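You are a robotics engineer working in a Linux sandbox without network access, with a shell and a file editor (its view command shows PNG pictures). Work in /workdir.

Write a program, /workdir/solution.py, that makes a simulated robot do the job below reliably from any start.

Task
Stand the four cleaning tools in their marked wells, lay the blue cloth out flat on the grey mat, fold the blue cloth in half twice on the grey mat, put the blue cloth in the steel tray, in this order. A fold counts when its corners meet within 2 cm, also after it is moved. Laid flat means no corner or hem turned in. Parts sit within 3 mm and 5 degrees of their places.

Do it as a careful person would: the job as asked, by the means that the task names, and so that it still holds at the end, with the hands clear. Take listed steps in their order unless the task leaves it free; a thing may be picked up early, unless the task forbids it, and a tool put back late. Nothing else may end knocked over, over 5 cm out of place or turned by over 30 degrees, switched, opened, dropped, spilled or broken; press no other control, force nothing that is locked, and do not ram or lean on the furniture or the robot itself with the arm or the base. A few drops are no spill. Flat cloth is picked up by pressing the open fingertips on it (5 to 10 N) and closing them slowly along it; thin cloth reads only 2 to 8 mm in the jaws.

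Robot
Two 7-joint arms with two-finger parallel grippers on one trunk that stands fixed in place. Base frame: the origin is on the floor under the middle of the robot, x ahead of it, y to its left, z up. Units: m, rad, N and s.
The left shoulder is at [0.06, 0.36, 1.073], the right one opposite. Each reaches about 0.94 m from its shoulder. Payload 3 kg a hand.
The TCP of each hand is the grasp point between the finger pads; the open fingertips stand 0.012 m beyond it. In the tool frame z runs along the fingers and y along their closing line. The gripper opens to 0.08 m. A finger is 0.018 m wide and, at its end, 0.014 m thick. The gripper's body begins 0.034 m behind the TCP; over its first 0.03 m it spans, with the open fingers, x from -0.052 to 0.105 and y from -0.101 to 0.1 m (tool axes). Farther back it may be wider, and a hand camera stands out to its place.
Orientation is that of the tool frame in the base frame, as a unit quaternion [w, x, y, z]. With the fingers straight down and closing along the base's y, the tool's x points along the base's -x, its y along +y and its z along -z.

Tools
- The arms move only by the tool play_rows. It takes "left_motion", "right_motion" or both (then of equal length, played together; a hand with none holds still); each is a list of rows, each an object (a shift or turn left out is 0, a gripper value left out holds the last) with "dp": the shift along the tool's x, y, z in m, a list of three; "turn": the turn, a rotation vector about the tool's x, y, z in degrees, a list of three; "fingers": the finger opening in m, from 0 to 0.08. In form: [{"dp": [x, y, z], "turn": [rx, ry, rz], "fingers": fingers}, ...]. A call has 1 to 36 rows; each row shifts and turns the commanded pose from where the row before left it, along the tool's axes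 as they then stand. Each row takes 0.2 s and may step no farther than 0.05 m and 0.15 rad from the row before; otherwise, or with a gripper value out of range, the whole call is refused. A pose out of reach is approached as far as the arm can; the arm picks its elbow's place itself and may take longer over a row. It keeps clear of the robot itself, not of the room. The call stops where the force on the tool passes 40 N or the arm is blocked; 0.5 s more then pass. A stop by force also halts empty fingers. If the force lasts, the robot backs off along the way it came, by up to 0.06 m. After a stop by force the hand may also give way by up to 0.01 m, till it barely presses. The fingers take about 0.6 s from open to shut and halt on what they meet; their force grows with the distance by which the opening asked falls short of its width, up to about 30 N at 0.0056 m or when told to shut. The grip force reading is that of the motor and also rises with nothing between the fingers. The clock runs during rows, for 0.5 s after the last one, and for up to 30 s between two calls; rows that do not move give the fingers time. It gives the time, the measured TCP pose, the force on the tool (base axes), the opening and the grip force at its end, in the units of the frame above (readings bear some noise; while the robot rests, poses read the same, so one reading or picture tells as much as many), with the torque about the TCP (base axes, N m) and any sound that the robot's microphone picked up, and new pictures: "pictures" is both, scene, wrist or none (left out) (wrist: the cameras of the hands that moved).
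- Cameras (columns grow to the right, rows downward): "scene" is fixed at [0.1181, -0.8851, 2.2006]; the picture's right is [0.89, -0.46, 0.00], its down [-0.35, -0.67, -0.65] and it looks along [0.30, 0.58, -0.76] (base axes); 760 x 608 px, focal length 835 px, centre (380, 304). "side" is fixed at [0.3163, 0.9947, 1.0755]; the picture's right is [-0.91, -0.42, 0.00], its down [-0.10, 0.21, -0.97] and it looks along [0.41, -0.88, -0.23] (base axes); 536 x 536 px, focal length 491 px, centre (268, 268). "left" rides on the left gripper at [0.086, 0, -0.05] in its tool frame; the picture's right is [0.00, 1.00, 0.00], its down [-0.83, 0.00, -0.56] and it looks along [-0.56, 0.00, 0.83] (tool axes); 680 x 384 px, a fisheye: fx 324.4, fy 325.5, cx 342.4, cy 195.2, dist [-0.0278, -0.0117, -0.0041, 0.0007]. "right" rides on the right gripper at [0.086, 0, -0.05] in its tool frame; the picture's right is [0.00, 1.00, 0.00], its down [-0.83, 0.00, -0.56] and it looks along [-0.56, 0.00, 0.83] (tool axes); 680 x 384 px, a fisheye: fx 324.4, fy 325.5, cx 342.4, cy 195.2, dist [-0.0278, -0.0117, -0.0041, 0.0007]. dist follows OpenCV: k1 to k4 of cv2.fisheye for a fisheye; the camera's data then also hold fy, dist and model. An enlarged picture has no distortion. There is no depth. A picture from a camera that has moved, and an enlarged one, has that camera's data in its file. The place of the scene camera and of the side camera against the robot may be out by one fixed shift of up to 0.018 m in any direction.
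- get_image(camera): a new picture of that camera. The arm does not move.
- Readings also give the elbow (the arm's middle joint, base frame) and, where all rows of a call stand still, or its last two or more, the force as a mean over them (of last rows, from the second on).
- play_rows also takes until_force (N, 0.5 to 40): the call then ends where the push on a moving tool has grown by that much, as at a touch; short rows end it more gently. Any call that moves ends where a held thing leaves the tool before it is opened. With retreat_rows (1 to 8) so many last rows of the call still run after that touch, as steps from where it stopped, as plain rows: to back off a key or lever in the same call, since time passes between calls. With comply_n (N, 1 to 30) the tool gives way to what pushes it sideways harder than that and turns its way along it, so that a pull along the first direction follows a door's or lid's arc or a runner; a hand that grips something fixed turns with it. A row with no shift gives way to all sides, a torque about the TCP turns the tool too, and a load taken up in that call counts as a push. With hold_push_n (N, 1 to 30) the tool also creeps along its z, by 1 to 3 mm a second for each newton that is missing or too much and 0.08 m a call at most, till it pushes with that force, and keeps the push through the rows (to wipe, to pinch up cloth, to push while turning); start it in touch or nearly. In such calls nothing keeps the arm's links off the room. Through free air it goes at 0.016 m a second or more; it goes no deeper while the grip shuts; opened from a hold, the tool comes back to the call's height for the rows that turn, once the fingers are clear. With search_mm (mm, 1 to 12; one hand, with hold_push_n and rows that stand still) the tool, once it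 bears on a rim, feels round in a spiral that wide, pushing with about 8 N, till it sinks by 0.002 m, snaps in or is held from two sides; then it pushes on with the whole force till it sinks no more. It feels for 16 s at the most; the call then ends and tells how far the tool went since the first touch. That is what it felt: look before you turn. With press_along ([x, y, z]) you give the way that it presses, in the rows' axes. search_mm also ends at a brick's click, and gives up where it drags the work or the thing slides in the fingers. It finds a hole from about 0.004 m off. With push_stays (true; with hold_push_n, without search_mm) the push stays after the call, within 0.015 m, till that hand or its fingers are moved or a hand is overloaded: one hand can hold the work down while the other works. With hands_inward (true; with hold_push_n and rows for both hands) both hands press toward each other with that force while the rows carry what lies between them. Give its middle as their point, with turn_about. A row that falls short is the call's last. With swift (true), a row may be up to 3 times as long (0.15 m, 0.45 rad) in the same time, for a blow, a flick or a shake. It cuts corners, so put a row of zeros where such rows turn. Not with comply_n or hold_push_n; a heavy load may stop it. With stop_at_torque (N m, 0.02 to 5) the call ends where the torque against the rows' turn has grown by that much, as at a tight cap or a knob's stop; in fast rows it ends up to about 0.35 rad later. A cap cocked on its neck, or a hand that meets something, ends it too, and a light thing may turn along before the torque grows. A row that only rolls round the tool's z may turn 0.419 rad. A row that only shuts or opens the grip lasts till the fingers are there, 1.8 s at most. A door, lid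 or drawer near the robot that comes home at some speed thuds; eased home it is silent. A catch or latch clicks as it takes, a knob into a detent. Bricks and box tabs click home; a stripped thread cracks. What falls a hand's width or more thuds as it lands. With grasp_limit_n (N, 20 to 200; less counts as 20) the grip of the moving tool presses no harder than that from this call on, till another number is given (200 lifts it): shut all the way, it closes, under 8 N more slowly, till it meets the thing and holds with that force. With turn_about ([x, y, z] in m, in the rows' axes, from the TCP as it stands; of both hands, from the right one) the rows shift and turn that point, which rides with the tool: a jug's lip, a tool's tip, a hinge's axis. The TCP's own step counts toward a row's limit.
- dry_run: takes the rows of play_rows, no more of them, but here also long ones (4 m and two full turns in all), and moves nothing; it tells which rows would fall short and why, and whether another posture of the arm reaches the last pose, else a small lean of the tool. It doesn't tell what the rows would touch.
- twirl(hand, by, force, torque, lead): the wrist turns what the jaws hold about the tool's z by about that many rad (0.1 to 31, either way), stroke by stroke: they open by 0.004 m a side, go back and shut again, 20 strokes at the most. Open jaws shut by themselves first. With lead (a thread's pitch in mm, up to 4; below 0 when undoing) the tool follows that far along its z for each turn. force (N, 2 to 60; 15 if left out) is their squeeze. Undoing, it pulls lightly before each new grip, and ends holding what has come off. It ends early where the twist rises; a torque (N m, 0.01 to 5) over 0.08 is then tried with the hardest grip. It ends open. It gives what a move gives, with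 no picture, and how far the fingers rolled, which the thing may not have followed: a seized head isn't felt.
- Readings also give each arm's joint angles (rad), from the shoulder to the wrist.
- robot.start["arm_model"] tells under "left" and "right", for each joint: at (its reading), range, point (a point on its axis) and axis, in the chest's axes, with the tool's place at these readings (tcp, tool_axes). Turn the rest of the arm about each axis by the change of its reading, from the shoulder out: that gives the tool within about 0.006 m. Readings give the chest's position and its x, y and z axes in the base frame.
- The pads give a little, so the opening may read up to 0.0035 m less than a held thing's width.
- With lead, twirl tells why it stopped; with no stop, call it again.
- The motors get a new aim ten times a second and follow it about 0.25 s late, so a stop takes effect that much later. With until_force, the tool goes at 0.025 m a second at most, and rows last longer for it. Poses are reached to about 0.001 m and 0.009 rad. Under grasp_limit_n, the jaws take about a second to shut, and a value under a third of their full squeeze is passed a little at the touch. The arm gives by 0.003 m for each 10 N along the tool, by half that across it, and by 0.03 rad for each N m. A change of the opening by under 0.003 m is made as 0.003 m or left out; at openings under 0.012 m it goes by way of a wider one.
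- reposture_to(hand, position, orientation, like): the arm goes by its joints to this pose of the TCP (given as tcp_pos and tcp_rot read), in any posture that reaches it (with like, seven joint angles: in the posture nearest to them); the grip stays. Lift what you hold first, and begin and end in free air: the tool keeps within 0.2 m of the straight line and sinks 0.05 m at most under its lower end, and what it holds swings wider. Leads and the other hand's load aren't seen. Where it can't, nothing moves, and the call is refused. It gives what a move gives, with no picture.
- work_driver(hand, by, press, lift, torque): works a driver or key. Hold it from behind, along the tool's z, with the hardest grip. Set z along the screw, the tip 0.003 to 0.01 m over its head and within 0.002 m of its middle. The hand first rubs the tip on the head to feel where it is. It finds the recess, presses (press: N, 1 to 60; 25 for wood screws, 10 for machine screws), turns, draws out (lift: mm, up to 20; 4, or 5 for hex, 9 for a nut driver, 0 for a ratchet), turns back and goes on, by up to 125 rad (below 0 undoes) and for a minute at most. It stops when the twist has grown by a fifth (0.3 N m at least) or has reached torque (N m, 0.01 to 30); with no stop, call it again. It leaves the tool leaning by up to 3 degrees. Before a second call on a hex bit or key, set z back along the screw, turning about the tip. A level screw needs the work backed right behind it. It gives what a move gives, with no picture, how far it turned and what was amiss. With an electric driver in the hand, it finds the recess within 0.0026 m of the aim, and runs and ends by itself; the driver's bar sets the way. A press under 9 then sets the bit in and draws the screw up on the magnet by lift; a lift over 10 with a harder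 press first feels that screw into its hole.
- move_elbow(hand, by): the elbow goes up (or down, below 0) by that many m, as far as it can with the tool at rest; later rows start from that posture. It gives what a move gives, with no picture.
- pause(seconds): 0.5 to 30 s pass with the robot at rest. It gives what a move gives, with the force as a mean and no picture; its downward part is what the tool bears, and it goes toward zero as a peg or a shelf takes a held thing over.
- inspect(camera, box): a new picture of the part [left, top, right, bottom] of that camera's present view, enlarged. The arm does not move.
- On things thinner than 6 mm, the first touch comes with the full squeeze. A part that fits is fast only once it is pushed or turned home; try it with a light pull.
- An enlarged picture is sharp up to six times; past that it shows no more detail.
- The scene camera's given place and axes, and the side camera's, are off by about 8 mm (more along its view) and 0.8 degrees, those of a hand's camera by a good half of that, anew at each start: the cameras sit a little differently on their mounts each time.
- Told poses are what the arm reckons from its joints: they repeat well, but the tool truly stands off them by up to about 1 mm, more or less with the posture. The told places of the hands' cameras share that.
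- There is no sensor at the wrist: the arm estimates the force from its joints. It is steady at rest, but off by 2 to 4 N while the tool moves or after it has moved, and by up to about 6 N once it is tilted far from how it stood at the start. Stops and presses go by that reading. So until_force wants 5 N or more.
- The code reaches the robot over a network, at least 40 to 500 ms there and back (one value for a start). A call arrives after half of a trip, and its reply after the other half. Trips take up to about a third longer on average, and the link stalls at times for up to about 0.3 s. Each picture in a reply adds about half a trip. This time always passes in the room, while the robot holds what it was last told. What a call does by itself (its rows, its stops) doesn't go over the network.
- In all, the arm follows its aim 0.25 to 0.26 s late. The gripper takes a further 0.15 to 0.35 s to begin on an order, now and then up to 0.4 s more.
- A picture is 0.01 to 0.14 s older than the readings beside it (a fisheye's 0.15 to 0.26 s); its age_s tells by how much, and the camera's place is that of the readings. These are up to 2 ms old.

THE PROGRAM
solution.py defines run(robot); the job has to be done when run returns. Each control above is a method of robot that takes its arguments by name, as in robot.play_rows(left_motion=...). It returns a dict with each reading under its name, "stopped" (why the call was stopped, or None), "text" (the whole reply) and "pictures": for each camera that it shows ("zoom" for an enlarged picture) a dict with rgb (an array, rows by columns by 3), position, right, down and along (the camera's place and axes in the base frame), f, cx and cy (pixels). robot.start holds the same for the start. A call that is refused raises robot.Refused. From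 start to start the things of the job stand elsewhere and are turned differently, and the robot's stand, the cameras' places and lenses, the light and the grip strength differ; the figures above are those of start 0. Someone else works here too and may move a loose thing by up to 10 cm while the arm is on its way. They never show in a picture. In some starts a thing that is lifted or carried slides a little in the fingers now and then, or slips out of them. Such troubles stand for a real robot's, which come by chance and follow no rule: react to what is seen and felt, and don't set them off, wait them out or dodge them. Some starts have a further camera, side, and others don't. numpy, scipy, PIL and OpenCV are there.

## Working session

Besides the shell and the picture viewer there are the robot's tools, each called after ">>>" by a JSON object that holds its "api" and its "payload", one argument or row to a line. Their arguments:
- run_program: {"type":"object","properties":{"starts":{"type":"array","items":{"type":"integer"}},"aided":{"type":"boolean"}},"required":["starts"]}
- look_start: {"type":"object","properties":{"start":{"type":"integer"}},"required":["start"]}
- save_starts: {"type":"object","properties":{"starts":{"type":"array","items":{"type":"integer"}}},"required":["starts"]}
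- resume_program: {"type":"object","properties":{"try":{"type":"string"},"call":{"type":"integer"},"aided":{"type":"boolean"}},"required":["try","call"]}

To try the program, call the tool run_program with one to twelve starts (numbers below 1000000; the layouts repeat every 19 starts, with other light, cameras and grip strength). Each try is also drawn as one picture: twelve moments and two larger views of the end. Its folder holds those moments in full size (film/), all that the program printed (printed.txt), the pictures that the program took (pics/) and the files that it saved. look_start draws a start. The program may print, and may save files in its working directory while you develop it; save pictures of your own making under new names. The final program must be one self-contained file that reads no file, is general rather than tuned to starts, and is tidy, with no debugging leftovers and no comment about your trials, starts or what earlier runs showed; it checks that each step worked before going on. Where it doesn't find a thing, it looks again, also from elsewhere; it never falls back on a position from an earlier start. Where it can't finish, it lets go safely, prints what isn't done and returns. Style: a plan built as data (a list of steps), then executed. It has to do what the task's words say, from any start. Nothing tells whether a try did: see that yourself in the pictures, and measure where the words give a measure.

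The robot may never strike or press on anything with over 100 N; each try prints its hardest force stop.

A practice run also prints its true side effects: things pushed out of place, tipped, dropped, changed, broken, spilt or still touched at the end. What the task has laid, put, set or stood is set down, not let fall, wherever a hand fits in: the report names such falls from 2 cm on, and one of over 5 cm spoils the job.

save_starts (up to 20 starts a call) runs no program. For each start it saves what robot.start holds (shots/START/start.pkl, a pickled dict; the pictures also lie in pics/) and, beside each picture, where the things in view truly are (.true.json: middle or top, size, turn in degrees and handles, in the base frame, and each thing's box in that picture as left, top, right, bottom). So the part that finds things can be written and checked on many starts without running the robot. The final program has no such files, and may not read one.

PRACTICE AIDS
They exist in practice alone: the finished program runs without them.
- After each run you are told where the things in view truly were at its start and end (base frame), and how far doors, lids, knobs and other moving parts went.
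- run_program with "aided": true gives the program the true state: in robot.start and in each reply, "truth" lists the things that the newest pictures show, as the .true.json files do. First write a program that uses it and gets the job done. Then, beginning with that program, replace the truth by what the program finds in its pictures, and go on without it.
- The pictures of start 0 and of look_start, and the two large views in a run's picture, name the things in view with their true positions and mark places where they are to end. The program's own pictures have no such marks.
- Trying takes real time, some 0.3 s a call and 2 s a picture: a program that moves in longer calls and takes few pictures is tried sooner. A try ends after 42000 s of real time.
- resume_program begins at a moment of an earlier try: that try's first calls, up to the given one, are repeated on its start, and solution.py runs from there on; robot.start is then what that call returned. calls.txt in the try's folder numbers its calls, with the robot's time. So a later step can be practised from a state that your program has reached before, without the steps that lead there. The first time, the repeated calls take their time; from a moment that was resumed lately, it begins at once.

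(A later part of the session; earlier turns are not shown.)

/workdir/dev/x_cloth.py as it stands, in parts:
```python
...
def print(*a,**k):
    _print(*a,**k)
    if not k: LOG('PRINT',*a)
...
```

>>> {"api": "run_program", "payload": {
  "starts": [235,236,237,238,239,240,241,242,243,244,245,246]
}}

```text
start 235: the program ran to its end; ended at 453 s after 227 calls; force stops 0; side effects: none; picture: runs/087_start235/film.png
truly, at the start (base frame, m): dust blower middle [0.524, 0.376, 0.797], turned -86.0 degrees; dropper bottle middle [0.614, 0.437, 0.785], turned 36.0 degrees; swab tube middle [0.744, 0.397, 0.789], turned -72.0 degrees; lens brush middle [0.681, 0.405, 0.791], turned -58.0 degrees; blue cloth middle [0.537, -0.288, 0.746], its own corners [[0.483, -0.405, 0.741], [0.641, -0.425, 0.741], [0.52, -0.208, 0.749], [0.447, -0.144, 0.741]], 51% lying open; grey mat top [0.618, 0.065, 0.742], turned -90.0 degrees; steel tray top [0.763, -0.26, 0.744], turned -90.0 degrees; steel tray middle [0.763, -0.26, 0.752], turned -90.0 degrees; thumb nut middle [0.618, 0.598, 0.746], turned 90.0 degrees
truly, at the end (base frame, m): dust blower middle [0.725, 0.296, 0.803], turned -85.0 degrees; dropper bottle middle [0.652, 0.296, 0.791], turned 126.0 degrees; swab tube middle [0.584, 0.296, 0.795], turned -79.0 degrees; lens brush middle [0.522, 0.295, 0.798], turned 2.0 degrees; blue cloth middle [0.763, -0.258, 0.752], its own corners [[0.697, -0.194, 0.753], [0.702, -0.195, 0.753], [0.698, -0.195, 0.755], [0.696, -0.205, 0.752]], 24% lying open; grey mat top [0.618, 0.065, 0.742], turned -90.0 degrees; steel tray top [0.763, -0.26, 0.744], turned -90.0 degrees; thumb nut middle [0.618, 0.598, 0.746], turned 90.0 degrees; steel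 tray middle [0.763, -0.26, 0.752], turned -90.0 degrees; thumb nut middle [0.688, 0.598, 0.746], turned 90.0 degrees
Trouble: stopped in row 3 (left hand): the held thing left the tool; the commanded pose is now the measured one
Trouble: stopped in row 3 (left hand): the held thing left the tool; the commanded pose is now the measured one
The job is done.

start 236: the program ran to its end; ended at 402 s after 205 calls; force stops 0; side effects: none; picture: runs/087_start236/film.png
truly, at the start (base frame, m): dust blower middle [0.487, 0.431, 0.797], turned 128.0 degrees; dropper bottle middle [0.734, 0.407, 0.785], turned 43.0 degrees; swab tube middle [0.601, 0.435, 0.789], turned -103.0 degrees; lens brush middle [0.631, 0.381, 0.791], turned -92.0 degrees; blue cloth middle [0.497, -0.282, 0.746], its own corners [[0.449, -0.404, 0.741], [0.609, -0.413, 0.741], [0.475, -0.204, 0.749], [0.398, -0.144, 0.741]], 51% lying open; grey mat top [0.618, 0.065, 0.742], turned -90.0 degrees; steel tray top [0.763, -0.26, 0.744], turned -90.0 degrees; steel tray middle [0.763, -0.26, 0.752], turned -90.0 degrees; thumb nut middle [0.618, 0.598, 0.746], turned 90.0 degrees
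truly, at the end (base frame, m): dust blower middle [0.725, 0.296, 0.803], turned 129.0 degrees; dropper bottle middle [0.652, 0.296, 0.791], turned 27.0 degrees; swab tube middle [0.584, 0.296, 0.795], turned -102.0 degrees; lens brush middle [0.522, 0.296, 0.798], turned -2.0 degrees; blue cloth middle [0.763, -0.26, 0.753], its own corners [[0.702, -0.195, 0.745], [0.702, -0.197, 0.746], [0.697, -0.192, 0.747], [0.698, -0.205, 0.748]], 25% lying open; grey mat top [0.618, 0.065, 0.742], turned -90.0 degrees; steel tray top [0.763, -0.26, 0.744], turned -90.0 degrees; thumb nut middle [0.618, 0.598, 0.746], turned 90.0 degrees; steel tray middle [0.763, -0.26, 0.752], turned -90.0 degrees; thumb nut middle [0.688, 0.598, 0.746], turned 90.0 degrees
The job is done.

start 237: the program ran to its end; ended at 571 s after 254 calls; force stops 0; side effects: none; picture: runs/087_start237/film.png
truly, at the start (base frame, m): dust blower middle [0.561, 0.563, 0.797], turned -99.0 degrees; dropper bottle middle [0.784, 0.497, 0.785], turned -113.0 degrees; swab tube middle [0.84, 0.432, 0.789], turned -56.0 degrees; lens brush middle [0.601, 0.491, 0.791], turned -64.0 degrees; blue cloth middle [0.548, -0.184, 0.746], its own corners [[0.459, -0.277, 0.741], [0.601, -0.348, 0.741], [0.558, -0.103, 0.749], [0.511, -0.019, 0.741]], 51% lying open; grey mat top [0.668, 0.165, 0.742], turned -90.0 degrees; steel tray top [0.813, -0.16, 0.744], turned -90.0 degrees
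truly, at the end (base frame, m): dust blower middle [0.775, 0.395, 0.803], turned -98.0 degrees; dropper bottle middle [0.702, 0.396, 0.791], turned 90.0 degrees; swab tube middle [0.633, 0.395, 0.795], turned -56.0 degrees; lens brush middle [0.572, 0.395, 0.798], turned -19.0 degrees; blue cloth middle [0.811, -0.161, 0.751], its own corners [[0.75, -0.097, 0.745], [0.752, -0.097, 0.746], [0.748, -0.094, 0.747], [0.746, -0.109, 0.748]], 25% lying open; grey mat top [0.668, 0.165, 0.742], turned -90.0 degrees; steel tray top [0.813, -0.16, 0.744], turned -90.0 degrees; thumb nut middle [0.668, 0.698, 0.746], turned 90.0 degrees; steel tray middle [0.813, -0.16, 0.752], turned -90.0 degrees; thumb nut middle [0.738, 0.698, 0.746], turned 90.0 degrees
Trouble: stopped in row 1 (left hand): the held thing left the tool; the commanded pose is now the measured one
The job is done.

start 238: the program ran to its end; ended at 404 s after 203 calls; force stops 0; side effects: none; picture: runs/087_start238/film.png
truly, at the start (base frame, m): dust blower middle [0.597, 0.4, 0.797], turned 75.0 degrees; dropper bottle middle [0.857, 0.387, 0.785], turned -101.0 degrees; swab tube middle [0.799, 0.416, 0.789], turned -81.0 degrees; lens brush middle [0.753, 0.367, 0.791], turned -70.0 degrees; blue cloth middle [0.597, -0.276, 0.746], its own corners [[0.547, -0.396, 0.741], [0.706, -0.41, 0.741], [0.577, -0.198, 0.75], [0.503, -0.135, 0.741]], 51% lying open; grey mat top [0.718, 0.065, 0.742], turned -90.0 degrees; steel tray top [0.863, -0.26, 0.744], turned -90.0 degrees; steel tray middle [0.863, -0.26, 0.752], turned -90.0 degrees
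truly, at the end (base frame, m): dust blower middle [0.826, 0.296, 0.803], turned 76.0 degrees; dropper bottle middle [0.752, 0.295, 0.791], turned 49.0 degrees; swab tube middle [0.685, 0.295, 0.795], turned -65.0 degrees; lens brush middle [0.622, 0.295, 0.798], turned 18.0 degrees; blue cloth middle [0.864, -0.261, 0.753], its own corners [[0.803, -0.192, 0.746], [0.805, -0.195, 0.746], [0.8, -0.194, 0.748], [0.801, -0.204, 0.748]], 24% lying open; grey mat top [0.718, 0.065, 0.742], turned -90.0 degrees; steel tray top [0.863, -0.26, 0.744], turned -90.0 degrees; thumb nut middle [0.718, 0.598, 0.746], turned 90.0 degrees; steel tray middle [0.863, -0.26, 0.752], turned -90.0 degrees; thumb nut middle [0.788, 0.598, 0.746], turned 90.0 degrees
The job is done.

start 239: the program ran to its end; ended at 437 s after 208 calls; force stops 0; side effects: none; picture: runs/087_start239/film.png
truly, at the start (base frame, m): dust blower middle [0.499, 0.408, 0.797], turned 115.0 degrees; dropper bottle middle [0.567, 0.418, 0.785], turned 75.0 degrees; swab tube middle [0.844, 0.401, 0.789], turned -60.0 degrees; lens brush middle [0.719, 0.486, 0.791], turned -106.0 degrees; blue cloth middle [0.551, -0.213, 0.746], its own corners [[0.476, -0.318, 0.741], [0.627, -0.367, 0.741], [0.552, -0.127, 0.746], [0.489, -0.054, 0.743]], 51% lying open; grey mat top [0.668, 0.115, 0.742], turned -90.0 degrees; steel tray top [0.813, -0.21, 0.744], turned -90.0 degrees; steel tray middle [0.813, -0.21, 0.752], turned -90.0 degrees; thumb nut middle [0.668, 0.648, 0.746], turned 90.0 degrees
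truly, at the end (base frame, m): dust blower middle [0.775, 0.346, 0.803], turned 114.0 degrees; dropper bottle middle [0.701, 0.345, 0.791], turned -120.0 degrees; swab tube middle [0.634, 0.345, 0.795], turned -60.0 degrees; lens brush middle [0.571, 0.345, 0.797], turned -106.0 degrees; blue cloth middle [0.813, -0.216, 0.753], its own corners [[0.739, -0.158, 0.746], [0.746, -0.162, 0.746], [0.748, -0.147, 0.745], [0.749, -0.163, 0.748]], 24% lying open; grey mat top [0.668, 0.115, 0.742], turned -90.0 degrees; steel tray top [0.813, -0.21, 0.744], turned -90.0 degrees; thumb nut middle [0.668, 0.648, 0.746], turned 90.0 degrees; steel tray middle [0.813, -0.21, 0.752], turned -90.0 degrees; thumb nut middle [0.738, 0.648, 0.746], turned 90.0 degrees
The job is done.

start 240: the program ran to its end; ended at 424 s after 198 calls; force stops 0; side effects: none; picture: runs/087_start240/film.png
truly, at the start (base frame, m): dust blower middle [0.453, 0.434, 0.797], turned -16.0 degrees; dropper bottle middle [0.854, 0.445, 0.785], turned -27.0 degrees; swab tube middle [0.583, 0.458, 0.789], turned -114.0 degrees; lens brush middle [0.531, 0.451, 0.791], turned -123.0 degrees; blue cloth middle [0.454, -0.252, 0.746], its own corners [[0.364, -0.344, 0.741], [0.506, -0.416, 0.741], [0.465, -0.171, 0.749], [0.418, -0.086, 0.741]], 51% lying open; grey mat top [0.568, 0.115, 0.742], turned -90.0 degrees; steel tray top [0.713, -0.21, 0.744], turned -90.0 degrees; steel tray middle [0.713, -0.21, 0.752], turned -90.0 degrees
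truly, at the end (base frame, m): dust blower middle [0.675, 0.346, 0.803], turned -16.0 degrees; dropper bottle middle [0.602, 0.346, 0.791], turned -12.0 degrees; swab tube middle [0.535, 0.345, 0.795], turned -114.0 degrees; lens brush middle [0.472, 0.345, 0.797], turned -63.0 degrees; blue cloth middle [0.714, -0.208, 0.752], its own corners [[0.65, -0.141, 0.746], [0.652, -0.143, 0.747], [0.646, -0.143, 0.747], [0.65, -0.156, 0.749]], 25% lying open; grey mat top [0.568, 0.115, 0.742], turned -90.0 degrees; steel tray top [0.713, -0.21, 0.744], turned -90.0 degrees; thumb nut middle [0.568, 0.648, 0.746], turned 90.0 degrees; steel tray middle [0.713, -0.21, 0.752], turned -90.0 degrees; thumb nut middle [0.638, 0.648, 0.746], turned 90.0 degrees
The job is done.

start 241: the program ran to its end; ended at 410 s after 195 calls; force stops 0; side effects: none; picture: runs/087_start241/film.png
truly, at the start (base frame, m): dust blower middle [0.578, 0.412, 0.797], turned -40.0 degrees; dropper bottle middle [0.818, 0.451, 0.785], turned 51.0 degrees; swab tube middle [0.785, 0.386, 0.789], turned -88.0 degrees; lens brush middle [0.65, 0.427, 0.791], turned -62.0 degrees; blue cloth middle [0.589, -0.294, 0.746], its own corners [[0.517, -0.403, 0.741], [0.671, -0.445, 0.741], [0.582, -0.214, 0.75], [0.522, -0.138, 0.741]], 52% lying open; grey mat top [0.718, 0.065, 0.742], turned -90.0 degrees; steel tray top [0.863, -0.26, 0.744], turned -90.0 degrees
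truly, at the end (base frame, m): dust blower middle [0.825, 0.295, 0.803], turned -38.0 degrees; dropper bottle middle [0.752, 0.296, 0.791], turned 51.0 degrees; swab tube middle [0.684, 0.295, 0.795], turned -88.0 degrees; lens brush middle [0.622, 0.295, 0.798], turned -61.0 degrees; blue cloth middle [0.863, -0.265, 0.753], its own corners [[0.801, -0.199, 0.745], [0.803, -0.2, 0.746], [0.799, -0.195, 0.747], [0.802, -0.209, 0.748]], 24% lying open; grey mat top [0.718, 0.065, 0.742], turned -90.0 degrees; steel tray top [0.863, -0.26, 0.744], turned -90.0 degrees; thumb nut middle [0.718, 0.598, 0.746], turned 90.0 degrees; steel tray middle [0.863, -0.26, 0.752], turned -90.0 degrees; thumb nut middle [0.788, 0.598, 0.746], turned 90.0 degrees
The job is done.

start 242: the program ran to its end; ended at 429 s after 197 calls; force stops 0; side effects: none; picture: runs/087_start242/film.png
truly, at the start (base frame, m): dust blower middle [0.789, 0.495, 0.797], turned -8.0 degrees; dropper bottle middle [0.702, 0.55, 0.785], turned 155.0 degrees; swab tube middle [0.646, 0.509, 0.789], turned -107.0 degrees; lens brush middle [0.524, 0.487, 0.791], turned -70.0 degrees; blue cloth middle [0.539, -0.182, 0.746], its own corners [[0.468, -0.293, 0.741], [0.624, -0.333, 0.741], [0.533, -0.1, 0.749], [0.469, -0.028, 0.741]], 51% lying open; grey mat top [0.618, 0.165, 0.742], turned -90.0 degrees; steel tray top [0.763, -0.16, 0.744], turned -90.0 degrees; steel tray middle [0.763, -0.16, 0.752], turned -90.0 degrees; thumb nut middle [0.618, 0.698, 0.746], turned 90.0 degrees; cooling plate middle [0.643, 0.797, 0.745], turned -90.0 degrees
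truly, at the end (base frame, m): dust blower middle [0.726, 0.396, 0.803], turned -7.0 degrees; dropper bottle middle [0.651, 0.395, 0.791], turned 154.0 degrees; swab tube middle [0.584, 0.395, 0.795], turned -107.0 degrees; lens brush middle [0.522, 0.395, 0.798], turned -41.0 degrees; blue cloth middle [0.761, -0.159, 0.752], its own corners [[0.695, -0.093, 0.752], [0.698, -0.094, 0.752], [0.695, -0.094, 0.754], [0.697, -0.107, 0.752]], 25% lying open; grey mat top [0.618, 0.165, 0.742], turned -90.0 degrees; steel tray top [0.763, -0.16, 0.744], turned -90.0 degrees; thumb nut middle [0.618, 0.698, 0.746], turned 90.0 degrees; steel tray middle [0.763, -0.16, 0.752], turned -90.0 degrees; thumb nut middle [0.688, 0.698, 0.746], turned 90.0 degrees
The job is done.

start 243: the program ran to its end; ended at 406 s after 202 calls; force stops 0; side effects: none; picture: runs/087_start243/film.png
truly, at the start (base frame, m): dust blower middle [0.574, 0.466, 0.797], turned -129.0 degrees; dropper bottle middle [0.662, 0.485, 0.785], turned -38.0 degrees; swab tube middle [0.71, 0.428, 0.789], turned -74.0 degrees; lens brush middle [0.731, 0.468, 0.791], turned -92.0 degrees; blue cloth middle [0.546, -0.241, 0.746], its own corners [[0.464, -0.341, 0.741], [0.613, -0.4, 0.741], [0.55, -0.159, 0.749], [0.495, -0.079, 0.741]], 51% lying open; grey mat top [0.668, 0.115, 0.742], turned -90.0 degrees; steel tray top [0.813, -0.21, 0.744], turned -90.0 degrees; thumb nut middle [0.668, 0.648, 0.746], turned 90.0 degrees; thumb nut middle [0.738, 0.648, 0.746], turned 90.0 degrees; steel tray middle [0.813, -0.21, 0.752], turned -90.0 degrees; thumb nut middle [0.808, 0.648, 0.746], turned 90.0 degrees; cooling plate middle [0.693, 0.748, 0.745], turned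 -90.0 degrees
truly, at the end (base frame, m): dust blower middle [0.775, 0.345, 0.803], turned -128.0 degrees; dropper bottle middle [0.702, 0.344, 0.791], turned 97.0 degrees; swab tube middle [0.634, 0.346, 0.795], turned -75.0 degrees; lens brush middle [0.572, 0.345, 0.797], turned -77.0 degrees; blue cloth middle [0.812, -0.21, 0.752], its own corners [[0.749, -0.142, 0.745], [0.747, -0.146, 0.746], [0.745, -0.144, 0.747], [0.747, -0.156, 0.748]], 26% lying open; grey mat top [0.668, 0.115, 0.742], turned -90.0 degrees; steel tray top [0.813, -0.21, 0.744], turned -90.0 degrees; thumb nut middle [0.668, 0.648, 0.746], turned 90.0 degrees; steel tray middle [0.813, -0.21, 0.752], turned -90.0 degrees; thumb nut middle [0.738, 0.648, 0.746], turned 90.0 degrees
The job is done.

start 244: the program ran to its end; ended at 465 s after 206 calls; force stops 0; side effects: none; picture: runs/087_start244/film.png
truly, at the start (base frame, m): dust blower middle [0.798, 0.401, 0.797], turned -98.0 degrees; dropper bottle middle [0.575, 0.422, 0.785], turned -39.0 degrees; swab tube middle [0.715, 0.407, 0.789], turned -115.0 degrees; lens brush middle [0.655, 0.399, 0.791], turned -92.0 degrees; blue cloth middle [0.564, -0.316, 0.746], its own corners [[0.494, -0.427, 0.741], [0.649, -0.465, 0.741], [0.557, -0.234, 0.748], [0.493, -0.161, 0.741]], 51% lying open; grey mat top [0.668, 0.065, 0.742], turned -90.0 degrees; steel tray top [0.813, -0.26, 0.744], turned -90.0 degrees; thumb nut middle [0.668, 0.598, 0.746], turned 90.0 degrees; thumb nut middle [0.738, 0.598, 0.746], turned 90.0 degrees; thumb nut middle [0.808, 0.598, 0.746], turned 90.0 degrees; steel tray middle [0.813, -0.26, 0.752], turned -90.0 degrees; cooling plate middle [0.693, 0.697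, 0.745], turned -90.0 degrees
truly, at the end (base frame, m): dust blower middle [0.775, 0.295, 0.803], turned -99.0 degrees; dropper bottle middle [0.703, 0.295, 0.791], turned -23.0 degrees; swab tube middle [0.634, 0.295, 0.795], turned -101.0 degrees; lens brush middle [0.572, 0.296, 0.798], turned -17.0 degrees; blue cloth middle [0.807, -0.259, 0.751], its own corners [[0.745, -0.19, 0.746], [0.748, -0.192, 0.746], [0.746, -0.192, 0.747], [0.744, -0.203, 0.748]], 24% lying open; grey mat top [0.668, 0.065, 0.742], turned -90.0 degrees; steel tray top [0.813, -0.26, 0.744], turned -90.0 degrees; thumb nut middle [0.668, 0.598, 0.746], turned 90.0 degrees; steel tray middle [0.813, -0.26, 0.752], turned -90.0 degrees; thumb nut middle [0.738, 0.598, 0.746], turned 90.0 degrees
The job is done.

start 245: the program ran to its end; ended at 455 s after 199 calls; force stops 0; side effects: none; picture: runs/087_start245/film.png
truly, at the start (base frame, m): dust blower middle [0.543, 0.456, 0.797], turned -177.0 degrees; dropper bottle middle [0.867, 0.434, 0.785], turned 131.0 degrees; swab tube middle [0.728, 0.469, 0.789], turned -97.0 degrees; lens brush middle [0.618, 0.47, 0.791], turned -86.0 degrees; blue cloth middle [0.555, -0.252, 0.746], its own corners [[0.478, -0.358, 0.741], [0.631, -0.408, 0.741], [0.553, -0.17, 0.749], [0.495, -0.093, 0.741]], 51% lying open; grey mat top [0.668, 0.115, 0.742], turned -90.0 degrees; steel tray top [0.813, -0.21, 0.744], turned -90.0 degrees; steel tray middle [0.813, -0.21, 0.752], turned -90.0 degrees; thumb nut middle [0.668, 0.648, 0.746], turned 90.0 degrees; thumb nut middle [0.738, 0.648, 0.746], turned 90.0 degrees
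truly, at the end (base frame, m): dust blower middle [0.776, 0.345, 0.803], turned -177.0 degrees; dropper bottle middle [0.702, 0.345, 0.791], turned 130.0 degrees; swab tube middle [0.635, 0.345, 0.795], turned -82.0 degrees; lens brush middle [0.572, 0.345, 0.797], turned -40.0 degrees; blue cloth middle [0.806, -0.213, 0.747], its own corners [[0.745, -0.149, 0.745], [0.748, -0.151, 0.746], [0.742, -0.14, 0.745], [0.746, -0.151, 0.748]], 28% lying open; grey mat top [0.668, 0.115, 0.742], turned -90.0 degrees; steel tray top [0.813, -0.21, 0.744], turned -90.0 degrees; thumb nut middle [0.668, 0.648, 0.746], turned 90.0 degrees; steel tray middle [0.813, -0.21, 0.752], turned -90.0 degrees; thumb nut middle [0.738, 0.648, 0.746], turned 90.0 degrees
The job is done.

start 246: the program ran to its end; ended at 414 s after 203 calls; force stops 0; side effects: none; picture: runs/087_start246/film.png
truly, at the start (base frame, m): dust blower middle [0.717, 0.352, 0.797], turned -40.0 degrees; dropper bottle middle [0.74, 0.433, 0.785], turned 156.0 degrees; swab tube middle [0.602, 0.435, 0.789], turned -95.0 degrees; lens brush middle [0.535, 0.392, 0.791], turned -89.0 degrees; blue cloth middle [0.418, -0.266, 0.746], its own corners [[0.351, -0.378, 0.741], [0.507, -0.414, 0.741], [0.409, -0.185, 0.749], [0.344, -0.113, 0.741]], 51% lying open; grey mat top [0.568, 0.065, 0.742], turned -90.0 degrees; steel tray top [0.713, -0.26, 0.744], turned -90.0 degrees; steel tray middle [0.713, -0.26, 0.752], turned -90.0 degrees; thumb nut middle [0.568, 0.598, 0.746], turned 90.0 degrees; thumb nut middle [0.638, 0.598, 0.746], turned 90.0 degrees; thumb nut middle [0.708, 0.598, 0.746], turned 90.0 degrees; leaflet middle [0.893, 0.114, 0.873], turned -89.0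 degrees; glass trap chamber middle [0.783, 0.598, 0.775], turned -90.0 degrees; cooling plate middle [0.593, 0.697, 0.745], turned -90.0 degrees
truly, at the end (base frame, m): dust blower middle [0.675, 0.294, 0.803], turned -40.0 degrees; dropper bottle middle [0.602, 0.295, 0.791], turned -174.0 degrees; swab tube middle [0.534, 0.295, 0.795], turned -96.0 degrees; lens brush middle [0.472, 0.295, 0.798], turned -30.0 degrees; blue cloth middle [0.706, -0.257, 0.752], its own corners [[0.645, -0.187, 0.75], [0.648, -0.188, 0.752], [0.645, -0.191, 0.754], [0.644, -0.202, 0.752]], 23% lying open; grey mat top [0.568, 0.065, 0.742], turned -90.0 degrees; steel tray top [0.713, -0.26, 0.744], turned -90.0 degrees; thumb nut middle [0.568, 0.598, 0.746], turned 90.0 degrees; steel tray middle [0.713, -0.26, 0.752], turned -90.0 degrees; thumb nut middle [0.638, 0.598, 0.746], turned 90.0 degrees
The job is done.
```

```bash
cd /workdir && python3 - <<'E'
import numpy as np,itertools
C={235:[[0.697,-0.194,0.753],[0.702,-0.195,0.753],[0.698,-0.195,0.755],[0.696,-0.205,0.752]],
236:[[0.702,-0.195,0.745],[0.702,-0.197,0.746],[0.697,-0.192,0.747],[0.698,-0.205,0.748]],
237:[[0.75,-0.097,0.745],[0.752,-0.097,0.746],[0.748,-0.094,0.747],[0.746,-0.109,0.748]],
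238:[[0.803,-0.192,0.746],[0.805,-0.195,0.746],[0.8,-0.194,0.748],[0.801,-0.204,0.748]],
239:[[0.739,-0.158,0.746],[0.746,-0.162,0.746],[0.748,-0.147,0.745],[0.749,-0.163,0.748]],
240:[[0.65,-0.141,0.746],[0.652,-0.143,0.747],[0.646,-0.143,0.747],[0.65,-0.156,0.749]],
241:[[0.801,-0.199,0.745],[0.803,-0.2,0.746],[0.799,-0.195,0.747],[0.802,-0.209,0.748]],
242:[[0.695,-0.093,0.752],[0.698,-0.094,0.752],[0.695,-0.094,0.754],[0.697,-0.107,0.752]],
243:[[0.749,-0.142,0.745],[0.747,-0.146,0.746],[0.745,-0.144,0.747],[0.747,-0.156,0.748]],
244:[[0.745,-0.19,0.746],[0.748,-0.192,0.746],[0.746,-0.192,0.747],[0.744,-0.203,0.748]],
245:[[0.745,-0.149,0.745],[0.748,-0.151,0.746],[0.742,-0.14,0.745],[0.746,-0.151,0.748]],
246:[[0.645,-0.187,0.75],[0.648,-0.188,0.752],[0.645,-0.191,0.754],[0.644,-0.202,0.752]]}
print({k:round(1e3*max(np.linalg.norm(np.subtract(a,b)) for a,b in itertools.combinations(v,2))) for k,v in C.items()})
E
python3 - <<'E'
import cv2,glob,numpy as np
ims=[]
for r in sorted(glob.glob('/workdir/runs/087_*')):
    f=sorted(glob.glob(r+'/pics/*_right.png'))[-1]; i=cv2.imread(f); i=cv2.resize(i[20:330,140:560],(420,310)); cv2.putText(i,r[-3:],(5,15),0,0.5,(0,255,255)); ims.append(i)
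cv2.imwrite('/workdir/dev/o.jpg',np.vstack([np.hstack(ims[i:i+4]) for i in range(0,12,4)]),[1,90])
E
```

```text
{235: 12, 236: 13, 237: 15, 238: 12, 239: 16, 240: 15, 241: 14, 242: 14, 243: 14, 244: 13, 245: 13, 246: 15}
```

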